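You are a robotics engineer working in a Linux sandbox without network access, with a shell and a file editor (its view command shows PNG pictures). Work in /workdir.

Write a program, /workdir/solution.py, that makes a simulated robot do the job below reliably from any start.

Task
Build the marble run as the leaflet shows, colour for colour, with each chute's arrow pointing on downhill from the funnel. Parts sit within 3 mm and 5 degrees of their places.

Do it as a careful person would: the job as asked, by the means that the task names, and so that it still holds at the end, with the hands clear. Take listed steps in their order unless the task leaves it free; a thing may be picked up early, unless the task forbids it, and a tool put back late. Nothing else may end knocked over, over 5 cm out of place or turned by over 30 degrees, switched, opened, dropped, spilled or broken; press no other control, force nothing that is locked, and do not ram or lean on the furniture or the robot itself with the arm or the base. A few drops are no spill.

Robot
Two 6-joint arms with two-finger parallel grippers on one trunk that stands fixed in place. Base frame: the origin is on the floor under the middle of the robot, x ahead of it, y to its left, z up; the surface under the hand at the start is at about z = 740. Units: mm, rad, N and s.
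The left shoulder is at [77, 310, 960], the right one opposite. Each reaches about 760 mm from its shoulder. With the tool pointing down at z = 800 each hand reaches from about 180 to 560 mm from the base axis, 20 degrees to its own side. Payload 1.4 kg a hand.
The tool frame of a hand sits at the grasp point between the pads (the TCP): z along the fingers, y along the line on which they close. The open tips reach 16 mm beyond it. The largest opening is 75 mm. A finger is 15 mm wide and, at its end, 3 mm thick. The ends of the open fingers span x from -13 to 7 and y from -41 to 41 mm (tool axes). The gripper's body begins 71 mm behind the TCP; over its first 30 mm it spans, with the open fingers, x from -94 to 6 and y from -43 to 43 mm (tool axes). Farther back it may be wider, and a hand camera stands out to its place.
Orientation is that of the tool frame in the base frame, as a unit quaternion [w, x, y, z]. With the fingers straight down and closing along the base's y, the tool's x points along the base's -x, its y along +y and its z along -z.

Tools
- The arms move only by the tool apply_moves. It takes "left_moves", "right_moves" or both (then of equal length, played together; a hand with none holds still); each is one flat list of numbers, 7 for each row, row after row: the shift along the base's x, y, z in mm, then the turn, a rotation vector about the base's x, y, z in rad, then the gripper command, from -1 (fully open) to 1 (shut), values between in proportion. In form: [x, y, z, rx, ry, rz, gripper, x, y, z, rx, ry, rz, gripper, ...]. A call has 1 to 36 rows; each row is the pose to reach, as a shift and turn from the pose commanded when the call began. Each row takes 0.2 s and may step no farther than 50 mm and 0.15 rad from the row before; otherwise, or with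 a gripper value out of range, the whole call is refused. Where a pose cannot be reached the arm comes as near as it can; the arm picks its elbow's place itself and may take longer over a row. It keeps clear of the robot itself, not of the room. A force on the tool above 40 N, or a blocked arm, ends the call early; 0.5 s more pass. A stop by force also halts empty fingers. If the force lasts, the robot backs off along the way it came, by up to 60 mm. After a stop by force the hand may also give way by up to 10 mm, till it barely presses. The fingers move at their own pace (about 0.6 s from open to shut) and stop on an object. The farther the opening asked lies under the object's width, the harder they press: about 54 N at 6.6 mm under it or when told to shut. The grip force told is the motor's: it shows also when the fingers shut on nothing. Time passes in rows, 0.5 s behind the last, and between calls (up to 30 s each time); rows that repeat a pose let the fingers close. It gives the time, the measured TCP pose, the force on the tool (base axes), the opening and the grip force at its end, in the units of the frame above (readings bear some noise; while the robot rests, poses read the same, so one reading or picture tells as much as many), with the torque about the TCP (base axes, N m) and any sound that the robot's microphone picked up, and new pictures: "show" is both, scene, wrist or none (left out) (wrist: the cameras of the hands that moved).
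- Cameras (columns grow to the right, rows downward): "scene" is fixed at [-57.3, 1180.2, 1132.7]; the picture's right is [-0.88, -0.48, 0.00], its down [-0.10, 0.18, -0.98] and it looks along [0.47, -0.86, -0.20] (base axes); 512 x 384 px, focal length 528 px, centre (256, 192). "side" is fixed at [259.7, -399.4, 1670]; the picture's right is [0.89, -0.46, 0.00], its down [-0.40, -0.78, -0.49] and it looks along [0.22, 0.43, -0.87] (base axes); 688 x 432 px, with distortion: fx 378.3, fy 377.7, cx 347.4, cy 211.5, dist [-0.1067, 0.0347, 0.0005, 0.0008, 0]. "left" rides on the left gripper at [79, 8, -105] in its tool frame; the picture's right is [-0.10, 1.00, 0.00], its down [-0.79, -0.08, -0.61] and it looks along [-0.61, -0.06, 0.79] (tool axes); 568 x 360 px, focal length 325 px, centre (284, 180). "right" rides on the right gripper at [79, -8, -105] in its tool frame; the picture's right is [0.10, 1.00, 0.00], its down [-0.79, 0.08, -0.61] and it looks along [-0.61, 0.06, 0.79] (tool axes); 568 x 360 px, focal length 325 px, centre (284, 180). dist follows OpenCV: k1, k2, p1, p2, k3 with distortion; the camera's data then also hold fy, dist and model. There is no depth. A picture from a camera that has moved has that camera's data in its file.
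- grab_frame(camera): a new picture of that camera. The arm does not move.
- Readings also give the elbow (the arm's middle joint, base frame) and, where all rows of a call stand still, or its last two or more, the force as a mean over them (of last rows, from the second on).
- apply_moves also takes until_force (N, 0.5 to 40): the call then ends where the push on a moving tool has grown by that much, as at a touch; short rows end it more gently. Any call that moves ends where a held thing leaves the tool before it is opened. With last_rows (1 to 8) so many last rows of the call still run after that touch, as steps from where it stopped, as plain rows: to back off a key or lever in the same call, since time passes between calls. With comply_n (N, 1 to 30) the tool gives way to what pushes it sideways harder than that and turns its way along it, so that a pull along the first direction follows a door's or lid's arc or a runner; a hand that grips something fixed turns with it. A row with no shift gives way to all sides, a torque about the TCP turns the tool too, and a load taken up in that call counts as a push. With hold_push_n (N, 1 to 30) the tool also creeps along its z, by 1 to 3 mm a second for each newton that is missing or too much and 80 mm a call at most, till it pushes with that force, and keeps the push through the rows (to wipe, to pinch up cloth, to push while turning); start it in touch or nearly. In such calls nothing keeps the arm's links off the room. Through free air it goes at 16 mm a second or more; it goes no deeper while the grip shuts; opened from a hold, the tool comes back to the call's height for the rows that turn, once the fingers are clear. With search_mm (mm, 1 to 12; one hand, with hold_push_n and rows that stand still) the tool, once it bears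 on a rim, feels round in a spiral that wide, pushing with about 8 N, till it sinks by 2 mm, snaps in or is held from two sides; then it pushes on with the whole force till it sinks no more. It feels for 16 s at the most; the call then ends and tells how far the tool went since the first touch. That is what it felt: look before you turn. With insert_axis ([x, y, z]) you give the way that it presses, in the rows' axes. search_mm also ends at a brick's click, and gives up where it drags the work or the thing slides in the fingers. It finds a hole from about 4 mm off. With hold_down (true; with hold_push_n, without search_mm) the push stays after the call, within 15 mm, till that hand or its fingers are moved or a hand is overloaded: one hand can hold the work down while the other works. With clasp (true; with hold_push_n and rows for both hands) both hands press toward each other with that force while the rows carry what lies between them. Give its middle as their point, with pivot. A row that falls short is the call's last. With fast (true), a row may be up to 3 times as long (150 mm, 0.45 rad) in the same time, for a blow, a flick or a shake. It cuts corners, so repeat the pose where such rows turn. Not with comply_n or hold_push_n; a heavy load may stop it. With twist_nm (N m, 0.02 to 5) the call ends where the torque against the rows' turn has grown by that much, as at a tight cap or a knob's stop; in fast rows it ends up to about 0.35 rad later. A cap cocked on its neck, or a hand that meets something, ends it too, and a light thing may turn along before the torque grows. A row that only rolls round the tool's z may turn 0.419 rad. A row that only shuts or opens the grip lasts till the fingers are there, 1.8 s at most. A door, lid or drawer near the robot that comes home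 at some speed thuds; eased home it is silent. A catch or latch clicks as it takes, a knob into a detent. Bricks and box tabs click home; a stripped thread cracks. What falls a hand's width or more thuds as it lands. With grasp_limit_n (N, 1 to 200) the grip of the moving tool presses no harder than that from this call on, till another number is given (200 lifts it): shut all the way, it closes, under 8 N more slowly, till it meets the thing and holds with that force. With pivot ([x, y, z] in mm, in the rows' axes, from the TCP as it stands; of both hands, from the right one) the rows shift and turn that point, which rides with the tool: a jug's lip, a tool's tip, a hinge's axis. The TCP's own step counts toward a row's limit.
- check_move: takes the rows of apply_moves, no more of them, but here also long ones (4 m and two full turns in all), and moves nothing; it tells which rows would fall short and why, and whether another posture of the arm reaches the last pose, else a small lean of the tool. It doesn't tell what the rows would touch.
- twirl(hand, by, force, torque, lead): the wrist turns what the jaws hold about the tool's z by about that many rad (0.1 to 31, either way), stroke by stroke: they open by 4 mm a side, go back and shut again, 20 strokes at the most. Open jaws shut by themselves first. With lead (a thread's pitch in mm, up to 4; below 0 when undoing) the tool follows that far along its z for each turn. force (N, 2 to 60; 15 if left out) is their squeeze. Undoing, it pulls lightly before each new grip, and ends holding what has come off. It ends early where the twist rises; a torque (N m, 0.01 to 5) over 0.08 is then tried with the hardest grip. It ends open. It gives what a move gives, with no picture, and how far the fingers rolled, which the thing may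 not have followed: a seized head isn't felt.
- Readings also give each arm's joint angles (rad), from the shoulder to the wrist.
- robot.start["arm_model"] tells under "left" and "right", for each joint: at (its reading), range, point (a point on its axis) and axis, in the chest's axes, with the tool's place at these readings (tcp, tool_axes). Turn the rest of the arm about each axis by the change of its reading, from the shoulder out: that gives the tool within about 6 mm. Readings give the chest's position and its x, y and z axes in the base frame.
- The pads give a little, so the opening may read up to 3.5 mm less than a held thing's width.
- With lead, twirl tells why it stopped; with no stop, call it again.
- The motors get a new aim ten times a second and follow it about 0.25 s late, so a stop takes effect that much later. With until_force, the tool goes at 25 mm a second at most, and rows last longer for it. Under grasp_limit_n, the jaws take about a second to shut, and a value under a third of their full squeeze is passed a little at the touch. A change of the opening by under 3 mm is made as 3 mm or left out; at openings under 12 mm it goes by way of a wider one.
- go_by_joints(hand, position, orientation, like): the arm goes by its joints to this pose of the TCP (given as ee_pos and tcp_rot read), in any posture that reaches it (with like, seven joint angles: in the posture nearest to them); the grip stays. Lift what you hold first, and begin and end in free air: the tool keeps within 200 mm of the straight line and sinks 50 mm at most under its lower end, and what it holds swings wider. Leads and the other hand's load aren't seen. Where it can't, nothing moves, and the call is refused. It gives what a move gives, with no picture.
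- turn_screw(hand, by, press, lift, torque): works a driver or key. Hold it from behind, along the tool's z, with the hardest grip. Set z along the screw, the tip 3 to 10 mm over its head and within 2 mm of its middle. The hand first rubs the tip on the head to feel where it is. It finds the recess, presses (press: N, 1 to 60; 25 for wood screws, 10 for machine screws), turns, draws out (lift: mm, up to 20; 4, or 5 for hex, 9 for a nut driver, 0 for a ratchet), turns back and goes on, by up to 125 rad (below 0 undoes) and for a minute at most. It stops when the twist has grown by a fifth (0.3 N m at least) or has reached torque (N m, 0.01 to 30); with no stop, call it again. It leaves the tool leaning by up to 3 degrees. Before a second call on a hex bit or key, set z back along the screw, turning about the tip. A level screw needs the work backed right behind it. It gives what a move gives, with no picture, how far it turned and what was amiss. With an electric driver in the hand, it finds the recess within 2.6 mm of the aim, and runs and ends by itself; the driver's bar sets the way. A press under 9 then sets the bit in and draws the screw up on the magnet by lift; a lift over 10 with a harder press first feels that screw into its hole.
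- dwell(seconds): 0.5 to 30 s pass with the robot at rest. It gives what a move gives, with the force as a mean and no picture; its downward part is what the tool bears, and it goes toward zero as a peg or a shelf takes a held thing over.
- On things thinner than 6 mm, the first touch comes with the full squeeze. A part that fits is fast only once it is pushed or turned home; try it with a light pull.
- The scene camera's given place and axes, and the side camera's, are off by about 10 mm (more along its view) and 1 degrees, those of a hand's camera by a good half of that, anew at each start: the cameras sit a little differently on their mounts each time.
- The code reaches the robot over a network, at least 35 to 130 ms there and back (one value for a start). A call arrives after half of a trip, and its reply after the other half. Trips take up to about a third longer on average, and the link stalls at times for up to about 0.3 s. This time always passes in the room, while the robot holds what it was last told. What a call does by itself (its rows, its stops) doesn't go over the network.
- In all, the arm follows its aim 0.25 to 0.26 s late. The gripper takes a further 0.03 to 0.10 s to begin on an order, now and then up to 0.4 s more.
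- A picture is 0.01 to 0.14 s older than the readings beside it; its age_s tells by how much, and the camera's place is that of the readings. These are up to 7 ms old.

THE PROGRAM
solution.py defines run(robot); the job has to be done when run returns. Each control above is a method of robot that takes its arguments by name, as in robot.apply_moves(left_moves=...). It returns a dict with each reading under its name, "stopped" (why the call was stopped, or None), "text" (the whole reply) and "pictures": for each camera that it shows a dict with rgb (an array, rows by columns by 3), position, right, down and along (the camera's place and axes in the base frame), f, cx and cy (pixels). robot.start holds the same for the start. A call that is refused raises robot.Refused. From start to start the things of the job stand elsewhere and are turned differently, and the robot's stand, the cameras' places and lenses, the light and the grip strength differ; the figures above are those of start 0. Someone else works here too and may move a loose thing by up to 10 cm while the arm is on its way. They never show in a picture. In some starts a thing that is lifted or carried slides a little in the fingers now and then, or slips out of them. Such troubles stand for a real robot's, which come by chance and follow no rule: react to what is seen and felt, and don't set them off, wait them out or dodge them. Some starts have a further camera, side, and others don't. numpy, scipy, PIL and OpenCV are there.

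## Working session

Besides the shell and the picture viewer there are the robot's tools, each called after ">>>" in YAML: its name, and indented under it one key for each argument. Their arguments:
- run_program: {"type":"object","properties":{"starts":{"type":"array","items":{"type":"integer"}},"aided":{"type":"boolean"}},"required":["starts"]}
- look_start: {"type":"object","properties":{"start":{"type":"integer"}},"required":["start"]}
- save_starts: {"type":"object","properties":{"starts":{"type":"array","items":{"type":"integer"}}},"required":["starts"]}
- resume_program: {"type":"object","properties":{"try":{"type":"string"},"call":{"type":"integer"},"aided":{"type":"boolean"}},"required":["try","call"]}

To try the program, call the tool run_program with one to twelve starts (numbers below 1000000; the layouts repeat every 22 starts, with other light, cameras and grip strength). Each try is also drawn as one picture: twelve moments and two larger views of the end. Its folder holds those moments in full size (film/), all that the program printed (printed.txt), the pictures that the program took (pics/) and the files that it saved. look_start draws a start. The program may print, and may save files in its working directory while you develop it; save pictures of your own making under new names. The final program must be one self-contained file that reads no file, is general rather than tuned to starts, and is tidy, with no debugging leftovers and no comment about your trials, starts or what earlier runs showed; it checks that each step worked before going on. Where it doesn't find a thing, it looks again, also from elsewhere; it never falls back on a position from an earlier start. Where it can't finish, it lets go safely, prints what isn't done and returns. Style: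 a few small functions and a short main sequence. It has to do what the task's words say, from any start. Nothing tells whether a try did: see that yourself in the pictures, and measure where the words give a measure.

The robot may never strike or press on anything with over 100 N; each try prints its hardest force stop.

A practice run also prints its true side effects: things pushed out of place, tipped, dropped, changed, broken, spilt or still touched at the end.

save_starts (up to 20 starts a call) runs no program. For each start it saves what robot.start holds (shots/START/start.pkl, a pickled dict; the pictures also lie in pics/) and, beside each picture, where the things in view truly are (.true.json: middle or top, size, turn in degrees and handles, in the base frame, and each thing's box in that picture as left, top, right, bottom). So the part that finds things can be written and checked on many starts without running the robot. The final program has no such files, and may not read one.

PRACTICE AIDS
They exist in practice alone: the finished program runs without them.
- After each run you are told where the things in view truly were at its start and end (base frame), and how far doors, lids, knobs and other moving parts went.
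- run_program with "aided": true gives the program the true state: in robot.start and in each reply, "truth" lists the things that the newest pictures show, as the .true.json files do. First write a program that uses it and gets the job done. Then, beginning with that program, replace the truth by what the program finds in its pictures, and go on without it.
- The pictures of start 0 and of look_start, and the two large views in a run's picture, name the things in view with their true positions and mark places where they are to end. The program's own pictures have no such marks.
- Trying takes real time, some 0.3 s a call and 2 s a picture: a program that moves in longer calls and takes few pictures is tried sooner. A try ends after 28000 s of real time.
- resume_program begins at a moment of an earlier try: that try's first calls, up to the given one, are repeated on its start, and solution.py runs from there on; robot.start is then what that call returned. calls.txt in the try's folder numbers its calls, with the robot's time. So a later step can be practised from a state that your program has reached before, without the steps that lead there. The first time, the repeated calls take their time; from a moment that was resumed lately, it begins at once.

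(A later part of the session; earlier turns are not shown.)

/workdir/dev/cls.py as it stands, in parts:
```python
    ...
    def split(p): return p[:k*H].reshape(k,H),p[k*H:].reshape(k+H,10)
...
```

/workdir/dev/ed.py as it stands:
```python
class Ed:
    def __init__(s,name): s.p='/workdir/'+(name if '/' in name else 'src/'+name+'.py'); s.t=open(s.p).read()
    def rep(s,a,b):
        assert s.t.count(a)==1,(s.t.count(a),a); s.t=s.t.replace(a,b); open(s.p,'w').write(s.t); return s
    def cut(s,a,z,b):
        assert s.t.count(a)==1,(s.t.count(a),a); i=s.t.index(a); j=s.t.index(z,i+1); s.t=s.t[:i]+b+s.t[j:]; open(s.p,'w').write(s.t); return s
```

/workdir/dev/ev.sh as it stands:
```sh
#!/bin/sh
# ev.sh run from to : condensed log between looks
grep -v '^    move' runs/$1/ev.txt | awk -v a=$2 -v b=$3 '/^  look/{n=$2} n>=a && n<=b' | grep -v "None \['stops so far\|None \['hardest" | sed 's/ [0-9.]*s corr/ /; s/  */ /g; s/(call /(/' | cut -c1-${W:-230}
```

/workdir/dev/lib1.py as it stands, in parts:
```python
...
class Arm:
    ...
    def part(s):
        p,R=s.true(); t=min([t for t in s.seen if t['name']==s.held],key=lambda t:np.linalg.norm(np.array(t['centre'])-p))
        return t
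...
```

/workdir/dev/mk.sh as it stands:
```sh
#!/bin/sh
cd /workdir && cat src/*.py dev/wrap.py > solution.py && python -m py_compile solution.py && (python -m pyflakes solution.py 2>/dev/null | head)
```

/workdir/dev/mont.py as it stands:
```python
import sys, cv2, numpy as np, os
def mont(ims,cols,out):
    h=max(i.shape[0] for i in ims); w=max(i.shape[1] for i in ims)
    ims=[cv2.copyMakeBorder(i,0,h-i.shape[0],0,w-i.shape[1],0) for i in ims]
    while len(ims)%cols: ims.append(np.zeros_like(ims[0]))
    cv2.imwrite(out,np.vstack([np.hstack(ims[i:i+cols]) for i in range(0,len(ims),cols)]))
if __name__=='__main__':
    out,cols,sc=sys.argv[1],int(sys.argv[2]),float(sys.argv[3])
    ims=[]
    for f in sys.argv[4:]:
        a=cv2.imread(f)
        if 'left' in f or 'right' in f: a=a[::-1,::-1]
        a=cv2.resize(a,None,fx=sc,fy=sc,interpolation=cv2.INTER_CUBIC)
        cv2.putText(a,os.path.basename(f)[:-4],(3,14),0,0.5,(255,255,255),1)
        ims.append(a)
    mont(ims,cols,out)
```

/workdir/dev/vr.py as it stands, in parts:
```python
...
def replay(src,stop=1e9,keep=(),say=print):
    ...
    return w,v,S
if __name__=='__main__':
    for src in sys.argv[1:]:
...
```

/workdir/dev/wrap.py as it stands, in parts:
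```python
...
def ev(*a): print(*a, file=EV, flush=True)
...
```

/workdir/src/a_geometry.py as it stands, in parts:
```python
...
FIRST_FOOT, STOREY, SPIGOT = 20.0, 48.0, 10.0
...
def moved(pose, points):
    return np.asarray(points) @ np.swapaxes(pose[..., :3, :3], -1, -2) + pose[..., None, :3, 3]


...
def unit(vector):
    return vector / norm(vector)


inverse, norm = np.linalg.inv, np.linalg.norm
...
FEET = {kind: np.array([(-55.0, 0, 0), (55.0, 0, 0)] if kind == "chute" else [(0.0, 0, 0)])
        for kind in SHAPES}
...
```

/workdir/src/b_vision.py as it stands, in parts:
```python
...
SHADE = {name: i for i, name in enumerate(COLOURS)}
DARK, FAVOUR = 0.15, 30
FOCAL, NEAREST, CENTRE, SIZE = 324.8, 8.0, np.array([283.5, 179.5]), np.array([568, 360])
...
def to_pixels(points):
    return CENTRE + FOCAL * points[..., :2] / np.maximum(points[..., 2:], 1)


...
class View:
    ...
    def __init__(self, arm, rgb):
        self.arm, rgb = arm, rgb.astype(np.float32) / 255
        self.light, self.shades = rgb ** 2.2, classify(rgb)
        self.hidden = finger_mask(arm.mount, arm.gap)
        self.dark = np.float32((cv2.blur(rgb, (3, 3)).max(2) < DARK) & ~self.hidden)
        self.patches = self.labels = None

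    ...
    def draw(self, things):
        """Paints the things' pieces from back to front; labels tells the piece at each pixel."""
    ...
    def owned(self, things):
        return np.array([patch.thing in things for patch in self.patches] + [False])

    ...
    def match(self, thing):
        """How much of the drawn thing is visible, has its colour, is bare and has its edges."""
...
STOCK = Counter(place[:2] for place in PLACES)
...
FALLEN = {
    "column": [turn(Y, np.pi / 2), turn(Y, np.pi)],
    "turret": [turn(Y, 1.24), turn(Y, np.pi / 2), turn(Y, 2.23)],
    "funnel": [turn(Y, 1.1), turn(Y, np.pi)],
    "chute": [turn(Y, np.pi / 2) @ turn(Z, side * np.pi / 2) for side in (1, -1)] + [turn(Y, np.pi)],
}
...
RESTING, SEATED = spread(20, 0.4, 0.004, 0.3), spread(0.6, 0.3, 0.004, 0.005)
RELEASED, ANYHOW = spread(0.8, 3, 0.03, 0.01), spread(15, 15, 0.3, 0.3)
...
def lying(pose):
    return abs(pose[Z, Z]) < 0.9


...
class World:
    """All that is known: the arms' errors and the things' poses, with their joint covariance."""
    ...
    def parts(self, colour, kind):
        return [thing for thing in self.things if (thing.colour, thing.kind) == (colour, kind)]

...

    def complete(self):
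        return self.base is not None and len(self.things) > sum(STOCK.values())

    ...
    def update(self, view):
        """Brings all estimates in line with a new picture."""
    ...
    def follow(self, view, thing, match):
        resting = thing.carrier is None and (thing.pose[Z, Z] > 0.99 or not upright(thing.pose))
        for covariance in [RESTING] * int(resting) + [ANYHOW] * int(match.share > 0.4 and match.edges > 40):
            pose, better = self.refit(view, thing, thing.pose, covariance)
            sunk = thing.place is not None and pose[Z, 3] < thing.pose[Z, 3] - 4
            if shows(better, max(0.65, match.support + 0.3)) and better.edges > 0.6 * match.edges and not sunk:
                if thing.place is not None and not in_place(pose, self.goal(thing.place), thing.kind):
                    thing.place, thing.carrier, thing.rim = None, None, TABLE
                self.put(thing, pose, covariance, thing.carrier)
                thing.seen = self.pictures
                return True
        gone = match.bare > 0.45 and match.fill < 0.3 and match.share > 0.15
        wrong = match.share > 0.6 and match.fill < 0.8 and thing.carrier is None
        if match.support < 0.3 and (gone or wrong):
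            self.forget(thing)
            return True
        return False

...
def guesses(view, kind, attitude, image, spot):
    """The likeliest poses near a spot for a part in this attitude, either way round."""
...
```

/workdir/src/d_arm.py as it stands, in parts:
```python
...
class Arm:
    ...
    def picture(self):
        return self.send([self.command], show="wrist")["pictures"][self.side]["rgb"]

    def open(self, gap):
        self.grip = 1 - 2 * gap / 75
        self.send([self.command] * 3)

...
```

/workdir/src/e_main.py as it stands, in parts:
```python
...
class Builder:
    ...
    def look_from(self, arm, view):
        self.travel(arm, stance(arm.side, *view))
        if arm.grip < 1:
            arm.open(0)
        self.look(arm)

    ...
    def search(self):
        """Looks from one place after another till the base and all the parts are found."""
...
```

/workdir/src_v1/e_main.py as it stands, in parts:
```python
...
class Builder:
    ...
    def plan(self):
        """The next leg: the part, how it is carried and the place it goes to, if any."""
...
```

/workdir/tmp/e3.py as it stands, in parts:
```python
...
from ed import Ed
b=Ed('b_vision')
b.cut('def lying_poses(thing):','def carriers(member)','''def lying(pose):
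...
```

```bash
cd /workdir; for s in 46 66 70 64; do echo "== $s"; grep -v '^    move' runs/029_start$s/ev.txt | grep -v "None \['stops so far\|None \['hardest" | grep -B5 -A5 TROUBLE | sed 's/ [0-9.]*s corr/ /; s/  */ /g; s/(call /(/' | cut -c1-220; done
```

```text
== 46
 look 113 (329) l [ 2.4 -1.3 5.8] 2.0deg ?purple chute a4299 v0.10 f0.64 s0.42 held s0.78 chg 0.2mm 0.4deg viserr [-0. -0.5 -8.2]
 look 114 (331) l [-0.4 0.3 2.5] 0.3deg ~orange chute(636,21,903)>orange chute(637,21,897) ?purple chute a1663 v0.02 f0.92 s0.53
 CARRIED orange chute(637,21,897) NOT SEATED [ 0.4 1.1 -6.4]
PLAN t590 call 332 orange chute(637,21,897) left cost 11 pitch 54 z 50 to [636. 22.3 904. ] (('red', 'blue'), 3) margins 0.72 0.66
 look 115 (335) l [ 1.2 2.8 -2.7] 0.4deg ~orange chute(637,21,897)>orange chute(636,21,898)
TROUBLE the orange chute is not where it was
PLAN t594 call 335 pink turret(751,-223,739) right cost 12 pitch 56 z 27 to [613.8 -27.9 952.1] (('blue',), 4) margins 0.47 0.84
 look 116 (339) r [ 2.2 2.7 -0.8] 0.3deg ~orange chute(636,21,898)>orange chute(636,22,903)
 look 117 (341) r [-1.2 3.1 0.3] 0.3deg
 look 118 (343) r [-0. -0.1 -0.3] 0.0deg
 homed 1.0 [ 0.3 -0.6 -0.7]
== 66
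 look 36 (98) l [-0. -0. 0.6] 0.0deg held s1.00 chg 1.1mm 0.6deg viserr [-0.3 -1.6 -0.4]
 look 37 (100) l [ 0.4 -0.4 -0. ] 0.1deg ~green column(529,99,760)>green column(529,99,759)
 CARRIED green column(529,99,759) seated [ 0.1 -0.4 -0.6]
PLAN t194 call 101 blue column(473,-123,739) right cost 10 pitch 45 z 38 to [629.7 -19.9 808.2] (('blue',), 1) margins 0.81 0.65
 look 38 (105) r [1.2 0.2 1.2] 0.2deg +blue column(441,-81,740) -blue column(473,-123,739)
TROUBLE the blue column is not where it was
PLAN t207 call 105 blue column(441,-81,740) right cost 10 pitch 45 z 38 to [629.6 -20. 808.1] (('blue',), 1) margins 0.77 0.65
 look 39 (108) r [ 0.1 -1.1 -0.3] 0.2deg
 look 40 (110) r [-0.1 0.3 0.2] 0.2deg ?white base a4497 v0.36 f0.74 s0.40
 homed 1.6 [ 0.5 1.4 -0.8]
 look 41 (113) r [-0.8 0.4 -0.5] 0.1deg ?white base a6443 v0.53 f0.77 s0.44 held s1.00 chg 0.8mm 0.1deg viserr [ 1.6 0.1 -0.3]
== 70
 look 3 (12) r [-0.7 -7.5 -3.1] 3.1deg +orange chute(600,324,739)
 look 4 (14) r [-2.5 5.5 1.3] 0.7deg +yellow funnel(683,271,740)
errors [-14.9 -1.3 -0.6 0.1 -0.4 -0.3 -2.6 0.6 0.6] [ 9.3 1.8 -3.5 -0.1 -0.3 -0.1 2.9 1.3 -0.3] 15
PLAN t37 call 14 red column(491,396,739) left cost 10 pitch 45 z 38 to [611.5 110.4 760.5] (('red',), 0) margins 0.78 0.73
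 look 5 (18) l [-4.5 0.1 -0.4] 0.4deg -red column(491,396,739) ~orange chute(599,324,739)>orange chute(601,328,739)
TROUBLE the red column is not where it was
 look 6 (22) l [ 3.2 2.2 -0.6] 0.7deg
 look 7 (24) l [ 0.8 -0.2 -1.1] 0.3deg
 look 8 (26) l [-2.8 -1.1 -0.2] 0.3deg
 look 9 (28) l [ 1.8 -1.8 3.1] 0.5deg +red column(406,443,740)
PLAN t73 call 28 red column(406,443,740) left cost 10 pitch 45 z 38 to [611.7 110. 760.5] (('red',), 0) margins 0.48 0.67
== 64
 look 79 (215) r [ 0.1 -0.2 -0.1] 0.0deg held s0.93 chg 0.2mm 0.2deg viserr [ 1.5 -0.4 0. ]
 homed 0.9 [-0.3 0.3 -0.2 -0.6 0.3 0.3]
 look 80 (218) r [-0.1 0. 0.5] 0.1deg ?yellow column a4238 v0.68 f0.83 s0.47 held s0.97 chg 0.2mm 0.2deg viserr [ 0.8 -0.5 -0.4]
 look 81 (220) r [ 0.3 -0.1 -0.1] 0.1deg ~yellow column(494,-12,760)>yellow column(496,-9,763) ~teal chute(492,42,808)>teal chute(492,42,807)
 CARRIED teal chute(492,42,807) seated [-0.1 -0. -0.3]
TROUBLE no part can be brought to its place
TROUBLE no part can be brought to its place
 look 82 (227) l [-2. -0. 0.9] 0.5deg
 look 83 (229) l [ 1.2 -2.1 2.9] 0.4deg ~yellow column(495,-11,766)>yellow column(494,-11,759)
 look 84 (233) r [ 1.2 -0.5 1.3] 0.3deg ?yellow column a875 v0.51 f0.68 s0.50
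 look 85 (235) r [2.3 3.5 2.2] 0.3deg
errors [ 6.8 5.9 1.3 -0.5 -0.5 0.7 -0.5 -1.2 5.3] [-5.8 9.9 -0.7 -1.4 -0.4 -0.2 -0.2 -0.5 1.6] 15
```

```bash
cd /workdir; export OPENBLAS_NUM_THREADS=1; W=220 sh dev/ev.sh 029_start46 106 114; python dev/mont.py tmp/m1.png 2 1 runs/029_start46/v11{1,2,3,4}.jpg; python dev/z1.py 029_start64:80:130:120:370:360 029_start64:81:130:120:370:360
```

```text
 look 106 (301) l [-0.7 -0.2 -2. ] 0.1deg held s0.85 chg 0.1mm 0.3deg viserr [-0.2 0.8 0.4]
 picked gap 34.8
 look 107 (303) l [0. 0. 0.] 0.0deg held s0.91 chg 0.5mm 0.4deg viserr [2.6 0.4 1.1]
 look 108 (305) l [ -3.5 1.8 -10.3] 0.4deg ?purple chute a1216 v0.03 f0.87 s0.27 held s0.89 chg 0.1mm 0.3deg viserr [ 1.6 -3.3 -8.2]
 look 109 (307) l [ 0.1 0.2 -1.2] 0.1deg ?purple chute a2085 v0.07 f0.84 s0.10 ?pink turret a287 v0.50 f0.61 s0.00 held s0.85 chg 0.2mm 0.4deg viserr [ 2.4 -4.3 -11. ]
 look 110 (312) l [-0.1 -0.2 -0.9] 0.1deg ?purple chute a1906 v0.07 f0.87 s0.07 ?pink turret a189 v0.42 f0.75 s0.00 held s0.86 chg 0.1mm 0.2deg viserr [ 2.7 -3.8 -10.5]
 look 111 (317) l [-0.3 -0.2 -0.9] 0.1deg ?purple chute a1615 v0.05 f0.85 s0.11 held s0.95 chg 0.1mm 0.1deg viserr [ 2.8 -4.2 -12. ]
 look 112 (322) l [-0.1 0.2 -1. ] 0.1deg ?purple chute a1909 v0.07 f0.87 s0.09 ?pink turret a159 v0.52 f0.88 s0.00 held s0.87 chg 0.1mm 0.1deg viserr [ 2. -4.9 -12.8]
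 homed 1.4 [ 1.1 -0.5 -0.2 0.6 -0.3 0. ]
 look 113 (329) l [ 2.4 -1.3 5.8] 2.0deg ?purple chute a4299 v0.10 f0.64 s0.42 held s0.78 chg 0.2mm 0.4deg viserr [-0. -0.5 -8.2]
 look 114 (331) l [-0.4 0.3 2.5] 0.3deg ~orange chute(636,21,903)>orange chute(637,21,897) ?purple chute a1663 v0.02 f0.92 s0.53
 CARRIED orange chute(637,21,897) NOT SEATED [ 0.4 1.1 -6.4]
PLAN t590 call 332 orange chute(637,21,897) left cost 11 pitch 54 z 50 to [636. 22.3 904. ] (('red', 'blue'), 3) margins 0.72 0.66
```

View /workdir/tmp/m1.png

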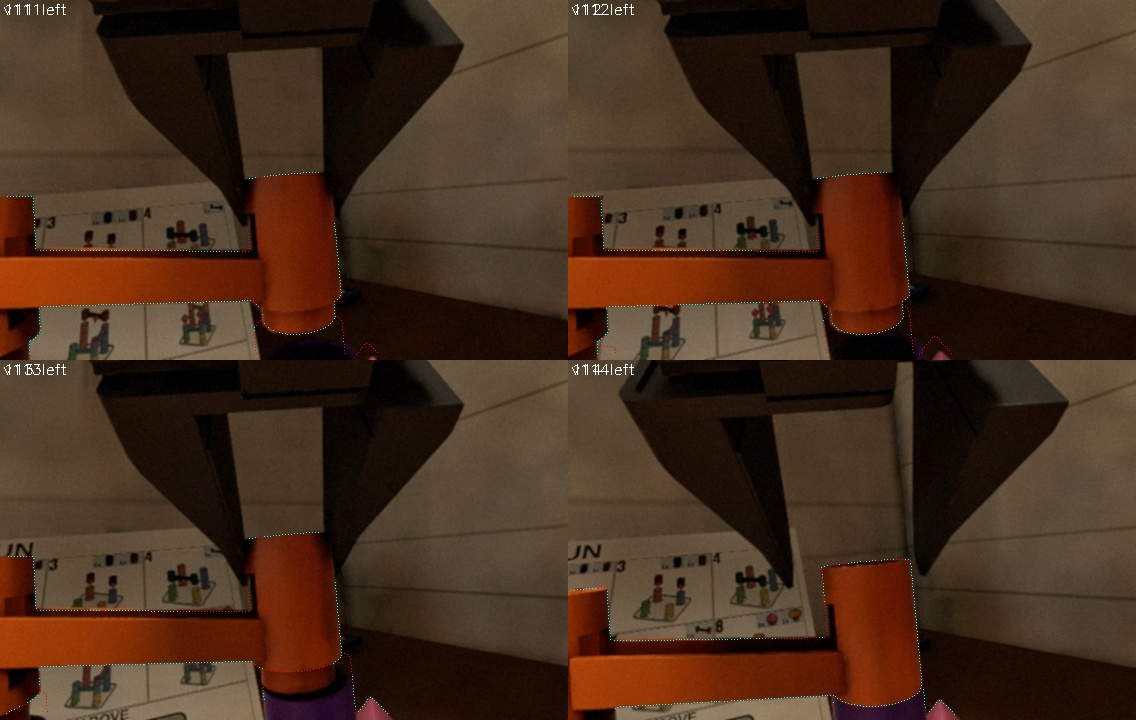

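View /workdir/tmp/m.png

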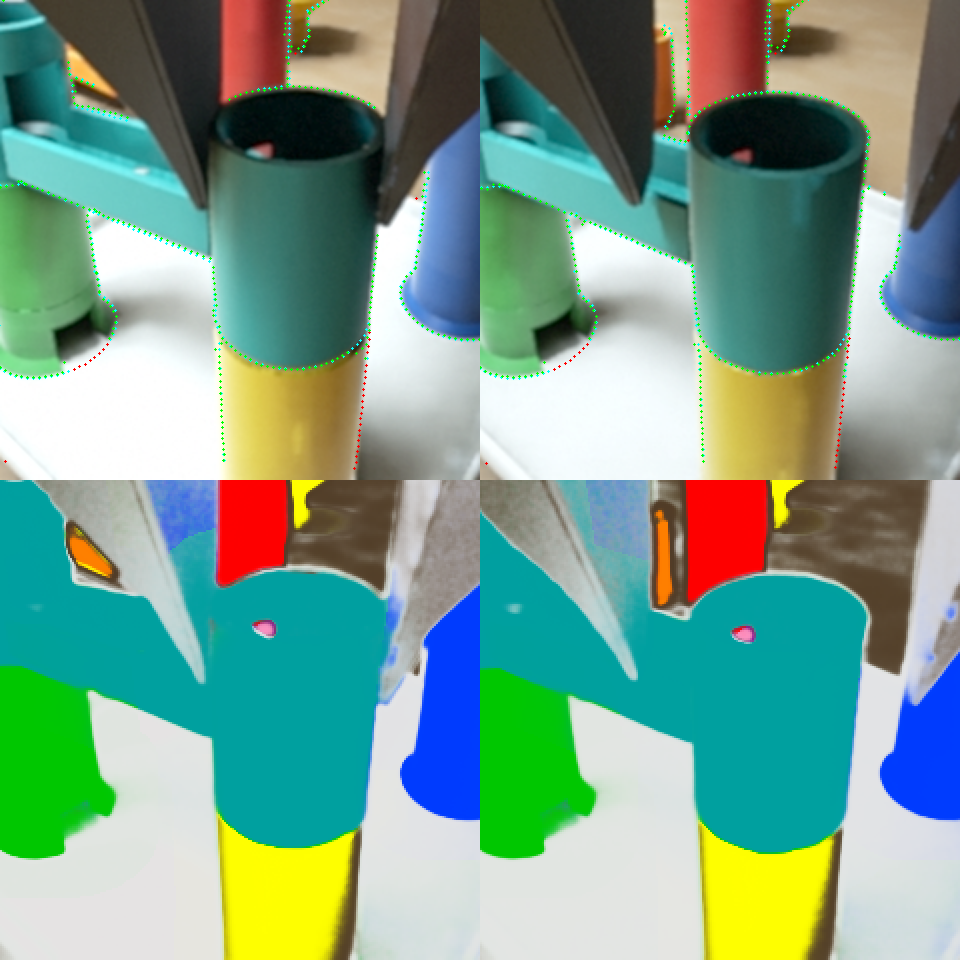

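```bash
cd /workdir; export OPENBLAS_NUM_THREADS=1; cat > dev/q5.py <<'E'
"""q5.py runs...: brightness of tube openings against that of the table and of the picture."""
import sys; sys.path.insert(0,'dev')
from vr import *
from multiprocessing import Pool
_f=World.check_arrows; OUT=[]
def ca(w,v):
    v.draw(w.things); val=cv2.blur(v.light**(1/2.2),(3,3)).max(2); y,x=np.mgrid[:360:4,:568:4]; C=v.camera; ray=np.dstack([(x-283.5)/FOCAL,(y-179.5)/FOCAL,np.ones_like(x)])@C[:3,:3].T
    P=C[:3,3]+ray*((740-C[2,3])/np.minimum(ray[...,2:],-1e-3)); tab=(P[...,0]>385)&(P[...,0]<1000)&(abs(P[...,1])<480)&(v.labels[::4,::4]<0)&~v.hidden[::4,::4]
    for t in w.things:
        if t.kind in('column','chute') and t.seen==w.pictures and tab.sum()>50:
            for top in moved(t.pose,FEET[t.kind]+(0,0,58)):
                d=top-C[:3,3]; p=np.rint(to_pixels(moved(inverse(C),[top]))[0]).astype(int)
                if norm(d)<200 and -.5<unit(d)[2]<-.12 and (p>0).all() and (p<SIZE).all() and v.owned([t])[v.labels[p[1],p[0]]] and not v.hidden[p[1],p[0]]:
                    OUT.append((val[p[1],p[0]],v.shades[SHADE[t.colour],p[1],p[0]],*np.quantile(val[::4,::4][tab],(.05,.5)),np.median(val[~v.hidden]),np.quantile(val,.9)))
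    return _f(w,v)
World.check_arrows=ca
def one(src):
    OUT.clear(); replay(src,say=lambda *a:0); return np.array(OUT)
if __name__=='__main__':
    R=Pool(2).map(one,sys.argv[1:],1); pickle.dump(R,open('tmp/q5.pkl','wb')); np.set_printoptions(precision=2)
    for s,A in zip(sys.argv[1:],R):
        m=A[:,1]<.5; print(s[5:],len(A),m.sum(),'opening not own',np.quantile(A[m,0],(.5,.9)) if m.any() else '','table5%',np.quantile(A[:,2],(0,.1,.5)),'median',np.quantile(A[:,4],(0,.1,.5)))
E
python dev/q5.py runs/029_*
```

```text
029_start46 93 25 opening not own [0.03 0.06] table5% [0.02 0.05 0.13] median [0.15 0.27 0.45]
029_start49 87 33 opening not own [0.02 0.06] table5% [0.05 0.11 0.3 ] median [0.3  0.41 0.56]
029_start62 53 10 opening not own [0.02 0.12] table5% [0.07 0.08 0.33] median [0.53 0.57 0.68]
029_start64 127 40 opening not own [0.02 0.04] table5% [0.02 0.1  0.2 ] median [0.24 0.41 0.56]
029_start66 87 18 opening not own [0.05 0.12] table5% [0.12 0.18 0.33] median [0.38 0.51 0.65]
029_start67 107 32 opening not own [0.02 0.05] table5% [0.03 0.11 0.21] median [0.31 0.35 0.47]
029_start69 77 6 opening not own [0.07 0.09] table5% [0.1  0.12 0.19] median [0.3  0.41 0.59]
029_start70 84 34 opening not own [0.02 0.05] table5% [0.07 0.12 0.24] median [0.3  0.43 0.53]
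029_start72 96 18 opening not own [0.02 0.07] table5% [0.04 0.12 0.27] median [0.3  0.41 0.57]
029_start73 77 20 opening not own [0.02 0.03] table5% [0.05 0.14 0.32] median [0.34 0.46 0.63]
029_start74 86 30 opening not own [0.03 0.09] table5% [0.11 0.15 0.23] median [0.31 0.4  0.54]
029_start75 98 18 opening not own [0.05 0.15] table5% [0.19 0.26 0.38] median [0.44 0.61 0.71]
```

```bash
cd /workdir; export OPENBLAS_NUM_THREADS=1; python - <<'E'
import sys; sys.path.insert(0,'dev')
from ed import Ed
e=Ed('b_vision')
e.rep('''        self.dark = np.float32((cv2.blur(rgb, (3, 3)).max(2) < DARK) & ~self.hidden)
''','''        brightness = cv2.blur(rgb, (3, 3)).max(2)
        self.dark = np.float32((brightness < DARK * np.median(brightness[~self.hidden])) & ~self.hidden)
''')
e.rep('DARK, FAVOUR = 0.15, 30','DARK, FAVOUR = 0.24, 30')
e.rep('''        for covariance in [RESTING] * int(resting) + [ANYHOW] * int(match.share > 0.4 and match.edges > 40):
''','''        free = match.share > 0.4 and match.edges > 40 and not self.covered(thing)
        for covariance in [RESTING] * int(resting) + [ANYHOW] * int(free):
''')
e.rep('''    def complete(self):''','''    def covered(self, part):
        """Whether another part's foot is in or just above one of its tubes."""
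        tops = moved(part.pose, FEET[part.kind] + (0, 0, STOREY))
        return any(norm(tops - foot, axis=1).min() < 15 for other in self.things if other is not self.base
                   for foot in moved(other.pose, FEET[other.kind]))

    def complete(self):''')
E
python dev/vs.py -n runs/029_* | grep -v "^02.* 15 14$"; sh dev/mk.sh
```

```text
   2 l FALSE +teal chute(647,-187,740) d44
   135 r held pink turret err [ 4.4 -0.1  3. ] tilt 0/0
   65 r FALSE -pink turret(551,275,740)
   113 l held orange chute err [ 2.7 -3.3 -3.6] tilt 2/2
   121 r held pink turret err [ 3.  -2.   3.3] tilt 1/1
   3 r FALSE +pink turret(572,327,761 tilt90) d9
   7 l askew pink turret(530,295,753 tilt71)
   13 l askew pink turret(533,301,753 tilt71)
   15 l askew pink turret(582,304,775 tilt127)
   27 r FALSE -pink turret(582,303,775 tilt127)
column 83 mean [-0.27 -0.03 -0.41  0.  ] rms [1.19 0.48 0.63 0.  ] max [2.77 1.07 1.62 0.  ]
turret 36 mean [-0.76 -0.14  0.22  0.  ] rms [0.99 0.49 0.41 0.  ] max [2.25 1.2  0.9  0.  ]
funnel 12 mean [-0.18 -0.47 -1.17  0.  ] rms [1.28 0.82 1.33 0.  ] max [2.31 1.97 2.31 0.  ]
chute 36 mean [-0.16 -0.09 -0.   -0.12] rms [0.94 0.61 0.55 0.46] max [2.19 1.68 1.35 1.22]
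notes 10 held 3 false 4
```

```bash
cd /workdir; export OPENBLAS_NUM_THREADS=1; grep -n "tilt" runs/029_*/ev.txt | cut -c1-200 | head -20; grep -n " -[a-z]* [a-z]*(" runs/029_*/ev.txt | cut -c1-220 | head -20
```

```text
runs/029_start69/ev.txt:8:  look 3 (call 12) r 0.8s corr [ 2.5 -1.1  3.9] 3.7deg +orange chute(626,288,739) +pink turret(574,293,753 tilt71) ~white base(581,30,740)>white base(578,35,740) ~blue column
runs/029_start69/ev.txt:72:  look 24 (call 70) r 1.0s corr [ 2.7 -3.1 -2. ] 0.2deg -pink turret(570,294,753 tilt71) held s0.99 chg 1.5mm 0.3deg viserr [ 0.7 -1.3  0.1]
runs/029_start69/ev.txt:94:  look 32 (call 91) r 0.5s corr [-2.4  2.8  1.2] 0.6deg +pink turret(561,319,761 tilt90)
runs/029_start69/ev.txt:98:  look 33 (call 95) l 0.3s corr [1.3 0.1 0.8] 0.9deg ~pink turret(561,319,761 tilt90)>pink turret(541,264,775 tilt127)
runs/029_start69/ev.txt:118:  look 40 (call 113) l 0.4s corr [ 1.8 -3.3  1. ] 0.6deg ~pink turret(539,264,775 tilt127)>pink turret(570,284,761 tilt90) ?white base a7920 v0.26 f0.82 s0.51
runs/029_start69/ev.txt:120:  look 41 (call 115) l 0.4s corr [ 0.5 -0.3 -0.3] 0.2deg ~pink turret(570,284,761 tilt90)>pink turret(549,281,775 tilt127) ?white base a5377 v0.40 f0.67 s0.36
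runs/029_start69/ev.txt:123:  look 42 (call 118) l 0.4s corr [-0.5  0.7 -0.7] 0.1deg ~pink turret(549,281,775 tilt127)>pink turret(556,284,775 tilt127) ?white base a5882 v0.29 f0.72 s0.41 held s1.00 c
runs/029_start69/ev.txt:141:  look 48 (call 134) l 0.5s corr [ 1.  -2.2  2.7] 0.7deg +pink turret(551,275,740) -pink turret(557,284,775 tilt127)
runs/029_start73/ev.txt:8:  look 3 (call 12) r 0.7s corr [-7.1 -4.6 -0.8] 2.2deg +orange chute(627,257,739) +pink turret(572,327,761 tilt90) ~white base(544,54,740)>white base(546,57,740) ~pink turret
runs/029_start73/ev.txt:20:  look 7 (call 23) l 0.5s corr [-0.4 -0.2 -0.4] 0.1deg ~pink turret(568,328,761 tilt90)>pink turret(531,288,775 tilt127) ?pink turret a2776 v0.88 f0.88 s0.57 held s1.00 chg 
runs/029_start73/ev.txt:44:  look 15 (call 45) l 0.4s corr [-0.4  0.  -0.7] 0.1deg ~pink turret(533,289,775 tilt127)>pink turret(582,304,775 tilt127) held s0.98 chg 0.3mm 0.2deg viserr [ 1.4 -1.3 -0.9
runs/029_start73/ev.txt:79:  look 27 (call 76) r 0.6s corr [ 4.  -3.5 -3.6] 0.9deg +pink turret(551,301,739) -pink turret(582,303,775 tilt127) held s1.00 chg 1.1mm 0.2deg viserr [ 1.5 -0.2 -0.4]
runs/029_start49/ev.txt:8:  look 3 (call 12) r 0.8s corr [-1.2 -8.3 -1.5] 1.8deg +teal chute(606,-201,740) -teal chute(647,-187,740)
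runs/029_start66/ev.txt:110:  look 38 (call 105) r 0.4s corr [1.2 0.2 1.2] 0.2deg +blue column(441,-81,740) -blue column(473,-123,739)
runs/029_start67/ev.txt:251:  look 83 (call 235) l 0.2s corr [ 1.4  2.6 -0.3] 0.6deg +pink turret(441,-320,739) -pink turret(458,-242,739)
runs/029_start69/ev.txt:72:  look 24 (call 70) r 1.0s corr [ 2.7 -3.1 -2. ] 0.2deg -pink turret(570,294,753 tilt71) held s0.99 chg 1.5mm 0.3deg viserr [ 0.7 -1.3  0.1]
runs/029_start69/ev.txt:141:  look 48 (call 134) l 0.5s corr [ 1.  -2.2  2.7] 0.7deg +pink turret(551,275,740) -pink turret(557,284,775 tilt127)
runs/029_start69/ev.txt:188:  look 65 (call 178) r 0.2s corr [-0.3  0.1 -1.8] 0.3deg -pink turret(551,276,740) held s0.90 chg 0.4mm 0.3deg viserr [ 0.8 -1.9 -0.3]
runs/029_start70/ev.txt:15:  look 5 (call 18) l 0.2s corr [-4.5  0.1 -0.4] 0.4deg -red column(491,396,739) ~orange chute(599,324,739)>orange chute(601,328,739)
runs/029_start73/ev.txt:79:  look 27 (call 76) r 0.6s corr [ 4.  -3.5 -3.6] 0.9deg +pink turret(551,301,739) -pink turret(582,303,775 tilt127) held s1.00 chg 1.1mm 0.2deg viserr [ 1.5 -0.2 -0.4]
```

```bash
cd /workdir; export OPENBLAS_NUM_THREADS=1; python dev/mont.py tmp/m.png 3 1 runs/029_start69/v0{01,02,03,33,40,65}.jpg;  W=260 sh dev/ev.sh 029_start69 1 5
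```

```text
 look 1 (6) l [12.6 -5. -5.9] 3.2deg +white base(583,27,740) +blue column(506,-104,739) +pink turret(408,-177,739) +purple chute(535,-217,740) +red column(734,-9,739) +teal chute(600,-236,740) +yellow column(512,-335,739)
 look 2 (8) l [ 3.9 -6.6 2.7] 0.9deg +blue column(491,271,740) +green column(556,203,739) +pink turret(706,-245,739) +red column(499,206,740) +red column(557,380,739) ~red column(734,-9,739)>red column(732,-3,739) ~teal chute(600,-236,740)>teal chute(603,-232,
 look 3 (12) r [ 2.5 -1.1 3.9] 3.7deg +orange chute(626,288,739) +pink turret(574,293,753 tilt71) ~white base(581,30,740)>white base(578,35,740) ~blue column(506,-103,739)>blue column(503,-98,739) ~pink turret(410,-178,739)>pink turret(406,-172,739) ~purple ch
 look 4 (14) r [-3.2 1.3 2. ] 0.8deg +yellow funnel(736,250,740) ~yellow column(512,-328,739)>yellow column(515,-323,740)
errors [ 21.1 -11.3 2.4 -0.1 0.4 0.2 2.5 0. -0.6] [-14.2 -3.1 -0.3 -0.4 -0.7 -0.3 -3.1 -0.5 1.2] 15
PLAN t38 call 14 red column(730,3,739) left cost 25 pitch 64 z 61 to [636.4 89.9 760.7] (('red',), 0) margins 0.26 0.88
 look 5 (18) l [-2.7 -0.9 -4.5] 1.0deg
```

View /workdir/tmp/m.png

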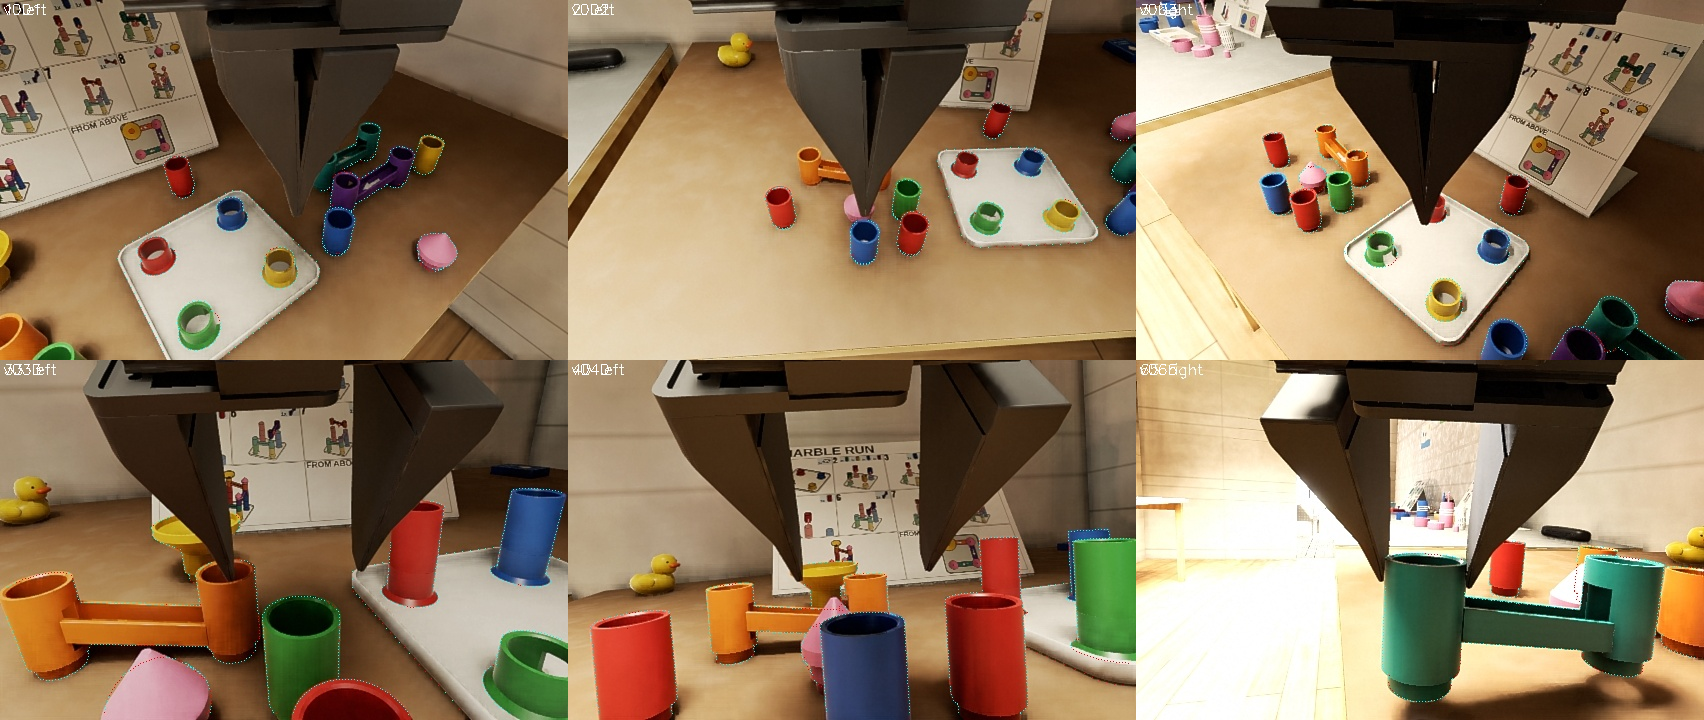

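```bash
cd /workdir; export OPENBLAS_NUM_THREADS=1; python - <<'E'
import sys; sys.path.insert(0,'dev')
from ed import Ed
e=Ed('b_vision')
e.rep('''        self.arms, self.things, self.base, self.pictures, self.dropped = arms, [], None, 0, set()
''','''        self.arms, self.things, self.base, self.pictures = arms, [], None, 0
        self.lost, self.dropped = set(), set()
''')
e.rep('''        self.things.remove(thing)
''','''        self.things.remove(thing)
        self.lost.add((thing.colour, thing.kind))
''')
e.rep('''        fallen, leaning = tee((kind, pose) for kind in missing for attitude in FALLEN[kind]
                              for pose in guesses(view, kind, attitude, image, spot))''','''        fallen, leaning = tee((kind, pose) for kind in missing if (colour, kind) in self.lost
                              for attitude in FALLEN[kind] for pose in guesses(view, kind, attitude, image, spot))''')
e.rep('''            for attitude in [np.eye(4)] + FALLEN[thing.kind] if lying(attitude) == lying(pose)
''','''            for attitude in [np.eye(4)] + FALLEN[thing.kind] if lying(pose) or not lying(attitude)
''')
e=Ed('e_main')
e.rep('''                self.look_from(arm, view)
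        if self.world.base is None:''','''                self.look_from(arm, view)
            self.world.lost.update(STOCK)
        if self.world.base is None:''')
E
grep -n "def search" -A14 src/e_main.py; python dev/vs.py -n runs/029_start{69,73,49,67} runs/026_* runs/025_*
```

```text
92:    def search(self):
93-        """Looks from one place after another till the base and all the parts are found."""
94-        arms = sorted(self.arms, key=lambda arm: arm.parked)
95-        for views, arm in product((FURTHER_VIEWS[:2] + OVERVIEWS, FURTHER_VIEWS[2:]), arms):
96-            for view in views:
97-                if self.world.complete() and all(arm.located for arm in arms):
98-                    return
99-                self.look_from(arm, view)
100-            self.world.lost.update(STOCK)
101-        if self.world.base is None:
102-            raise Trouble("the base is not to be seen")
103-
104-    def approach(self, leg, tool, height):
105-        """Comes to tool(height), and looks first from where the hand and its load have room to be off."""
106-        arm, loaded = leg.arm, leg.part.carrier is leg.arm
029_start69 15 14
   65 r FALSE -pink turret(551,275,740)
029_start73 15 14
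029_start49 15 14
   2 l FALSE +teal chute(647,-187,740) d44
029_start67 15 14
   135 r held pink turret err [ 4.4 -0.1  3. ] tilt 0/0
026_start11 15 0
   21 TAKE of unknown pink turret
   29 r FALSE +teal chute(601,-226,739) d7
   34 l FALSE +yellow funnel(405,17,808 tilt177) d16
026_start4 15 0
   2 l FALSE +teal chute(655,-210,740) d44
   4 r ARROW teal chute 2
   22 l held yellow funnel err [-0.9 -0.8 -2.9] tilt 0/1
   47 l FALSE +pink turret(487,247,739) d9
025_start11 15 0
025_start4 14 0
column 28 mean [-0.52 -0.2  -0.32  0.  ] rms [1.12 0.46 0.57 0.  ] max [2.08 1.   1.21 0.  ]
turret 12 mean [-0.73 -0.03  0.18  0.  ] rms [1.   0.45 0.37 0.  ] max [1.83 0.77 0.85 0.  ]
funnel 4 mean [-0.18 -0.02 -1.04  0.  ] rms [1.57 0.6  1.1  0.  ] max [2.31 0.97 1.55 0.  ]
chute 12 mean [-0.12 -0.13 -0.01 -0.24] rms [0.9  0.51 0.44 0.56] max [2.19 1.   0.85 1.22]
notes 11 held 2 false 6
```

```bash
cd /workdir; cat > dev/rt.py <<'E'
"""rt.py runs...: legs with more than one try at the hole, staged legs, slips and forgotten parts."""
import sys,re
for r in sys.argv[1:]:
    out=[]; plan=None; n=0; legs=0; first=None; look=0
    for l in open(r+'/ev.txt'):
        if l.startswith('PLAN'): plan=re.search(r'call \d+ (\w+ \w+)\S*.*? (left|right) cost (\d+) pitch (\d+)',l); n=-99; pl=re.search(r"\(\((.*)\), (\d)\)",l)
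        elif l.startswith('  look'):
            look=int(l.split()[1]); m=re.search(r'held s(\S+) chg (\S+)mm (\S+)deg',l)
            if m and (float(m[2])>4 or float(m[3])>5): out.append('slip@%d(%s,%s)'%(look,m[2],m[3]))
            if n==0 and 'viserr' in l: first=l.split('viserr')[1].strip()
        elif 'picked' in l: n=0
        elif 'homed' in l: n+=1
        elif 'CARRIED' in l:
            legs+=1
            if n>1 or 'seated' not in l: out.append('%s%s/%s/p%s@%d:%s'%(plan[1],pl[2] if pl else '',plan[2][0],plan[4],look,'staged' if 'staged' in l else '%dx %s%s'%(n,first,' NOT' if 'NOT' in l else '')))
        elif l.startswith('TROUBLE'): out.append('T@%d:%s'%(look,l[8:50].strip()))
    print(r[5:],legs,'; '.join(out))
E
python dev/rt.py runs/029_*
```

```text
029_start46 15 teal chute/r/p27@72:staged; slip@76(6.5,4.7); orange chute3/l/p54@114:1x [  2.   -4.9 -12.8] NOT; T@115:the orange chute is not where it was; slip@142(4.6,3.1)
029_start49 15 green column0/l/p31@42:2x [-0.2 -0.9 -0.7]; teal chute/r/p27@74:staged; slip@78(6.0,3.7); slip@139(6.1,4.1)
029_start62 16 teal chute/r/p45@71:staged; slip@75(7.4,3.9); red column/r/p64@88:staged; slip@142(4.1,2.9)
029_start64 15 blue column0/l/p45@24:2x [-0.9 -1.1  0.1]; green column0/l/p31@45:3x [-0.3 -1.3 -0.8]; teal chute/r/p36@71:staged; slip@75(4.6,2.4); T@81:no part can be brought to its place; T@81:no part can be brought to its place; orange chute3/l/p45@124:3x [-0.4  1.2 -0.5]; slip@157(3.2,5.6)
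029_start66 15 T@38:the blue column is not where it was; teal chute/r/p36@69:staged; slip@74(35.0,34.9)
029_start67 15 blue column0/l/p50@26:2x [-0.  -1.2 -0. ]; yellow column0/r/p31@37:3x [ 1.6 -0.1  0.7]; green column0/l/p31@50:3x [-0.3 -0.1 -1. ]; teal chute/r/p27@82:staged; slip@85(9.3,5.0); orange chute3/l/p54@132:5x [-0.5  3.2 -1.7]
029_start69 15 yellow column0/r/p38@31:2x [ 0.4 -1.1 -0.8]; teal chute/r/p45@67:staged
029_start70 15 T@5:the red column is not where it was; yellow column0/r/p31@37:2x [ 0.8 -0.8 -0.1]; teal chute/r/p27@78:staged; slip@82(4.6,2.7)
029_start72 15 blue column0/l/p54@26:2x [-0.3 -0.2 -0.2]; teal chute/r/p27@75:staged; slip@79(8.9,5.1)
029_start73 15 blue column0/l/p38@23:2x [-0.6 -2.1 -0.4]; teal chute/r/p27@61:staged; slip@127(4.3,4.1)
029_start74 16 slip@8(7.4,2.8); teal chute/r/p27@12:staged; blue column0/l/p52@32:2x [-0.2  1.7 -1.7]; yellow column0/r/p31@47:4x [ 1.  -0.7 -0.1]; teal chute/r/p18@86:staged; slip@90(9.5,5.1); slip@110(5.9,5.8); slip@157(7.5,5.0)
029_start75 16 blue column0/r/p56@25:2x [ 0.3 -1.5  0.1]; teal chute/r/p27@78:staged; slip@81(6.3,3.3); red column/r/p58@92:staged
```

```bash
cd /workdir; ls; ls src dev; wc -l src/*.py; export OPENBLAS_NUM_THREADS=1; python dev/rt.py runs/029_* | head -100
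```

```text
__pycache__
dev
pics
runs
shots
solution.py
src
src_v1
src_v2
src_v3
src_v4
src_v5
start0
tmp
dev:
an3.py
c1.py
c2.py
c3.py
c4.py
ch.py
cls.py
cls2.py
cls3.py
cls4.py
cls5.py
d1.py
drop.py
e1.py
e2.py
e3.py
e4.py
e5.py
e6.py
e7.py
e8.py
ed.py
ev.sh
explib.py
f1.py
f2.py
f3.py
f4.py
fin.py
g1.py
g2.py
g3.py
g4.py
h1.py
k1.py
k2.py
kin.py
lab.py
lay.py
lib1.py
m1.py
m2.py
m3.py
m4.py
m5.py
mk.sh
mkd.sh
mont.py
ov.py
p1.py
p2.py
p3.py
p4.py
plot.py
px.py
q1.py
q2.py
q3.py
q4.py
q5.py
replay.py
rt.py
st.py
sw.py
sw2.py
t1.py
t2.py
t3.py
top.py
tr.py
tt.py
v1.py
v2.py
v3.py
vis0.py
vr.py
vs.py
wrap.py
x1.py
x2.py
x3.py
z1.py

src:
a_geometry.py
b_vision.py
c_planning.py
d_arm.py
e_main.py
  318 src/a_geometry.py
  724 src/b_vision.py
  378 src/c_planning.py
  201 src/d_arm.py
  335 src/e_main.py
 1956 total
029_start46 15 teal chute/r/p27@72:staged; slip@76(6.5,4.7); orange chute3/l/p54@114:1x [  2.   -4.9 -12.8] NOT; T@115:the orange chute is not where it was; slip@142(4.6,3.1)
029_start49 15 green column0/l/p31@42:2x [-0.2 -0.9 -0.7]; teal chute/r/p27@74:staged; slip@78(6.0,3.7); slip@139(6.1,4.1)
029_start62 16 teal chute/r/p45@71:staged; slip@75(7.4,3.9); red column/r/p64@88:staged; slip@142(4.1,2.9)
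029_start64 15 blue column0/l/p45@24:2x [-0.9 -1.1  0.1]; green column0/l/p31@45:3x [-0.3 -1.3 -0.8]; teal chute/r/p36@71:staged; slip@75(4.6,2.4); T@81:no part can be brought to its place; T@81:no part can be brought to its place; orange chute3/l/p45@124:3x [-0.4  1.2 -0.5]; slip@157(3.2,5.6)
029_start66 15 T@38:the blue column is not where it was; teal chute/r/p36@69:staged; slip@74(35.0,34.9)
029_start67 15 blue column0/l/p50@26:2x [-0.  -1.2 -0. ]; yellow column0/r/p31@37:3x [ 1.6 -0.1  0.7]; green column0/l/p31@50:3x [-0.3 -0.1 -1. ]; teal chute/r/p27@82:staged; slip@85(9.3,5.0); orange chute3/l/p54@132:5x [-0.5  3.2 -1.7]
029_start69 15 yellow column0/r/p38@31:2x [ 0.4 -1.1 -0.8]; teal chute/r/p45@67:staged
029_start70 15 T@5:the red column is not where it was; yellow column0/r/p31@37:2x [ 0.8 -0.8 -0.1]; teal chute/r/p27@78:staged; slip@82(4.6,2.7)
029_start72 15 blue column0/l/p54@26:2x [-0.3 -0.2 -0.2]; teal chute/r/p27@75:staged; slip@79(8.9,5.1)
029_start73 15 blue column0/l/p38@23:2x [-0.6 -2.1 -0.4]; teal chute/r/p27@61:staged; slip@127(4.3,4.1)
029_start74 16 slip@8(7.4,2.8); teal chute/r/p27@12:staged; blue column0/l/p52@32:2x [-0.2  1.7 -1.7]; yellow column0/r/p31@47:4x [ 1.  -0.7 -0.1]; teal chute/r/p18@86:staged; slip@90(9.5,5.1); slip@110(5.9,5.8); slip@157(7.5,5.0)
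029_start75 16 blue column0/r/p56@25:2x [ 0.3 -1.5  0.1]; teal chute/r/p27@78:staged; slip@81(6.3,3.3); red column/r/p58@92:staged
```

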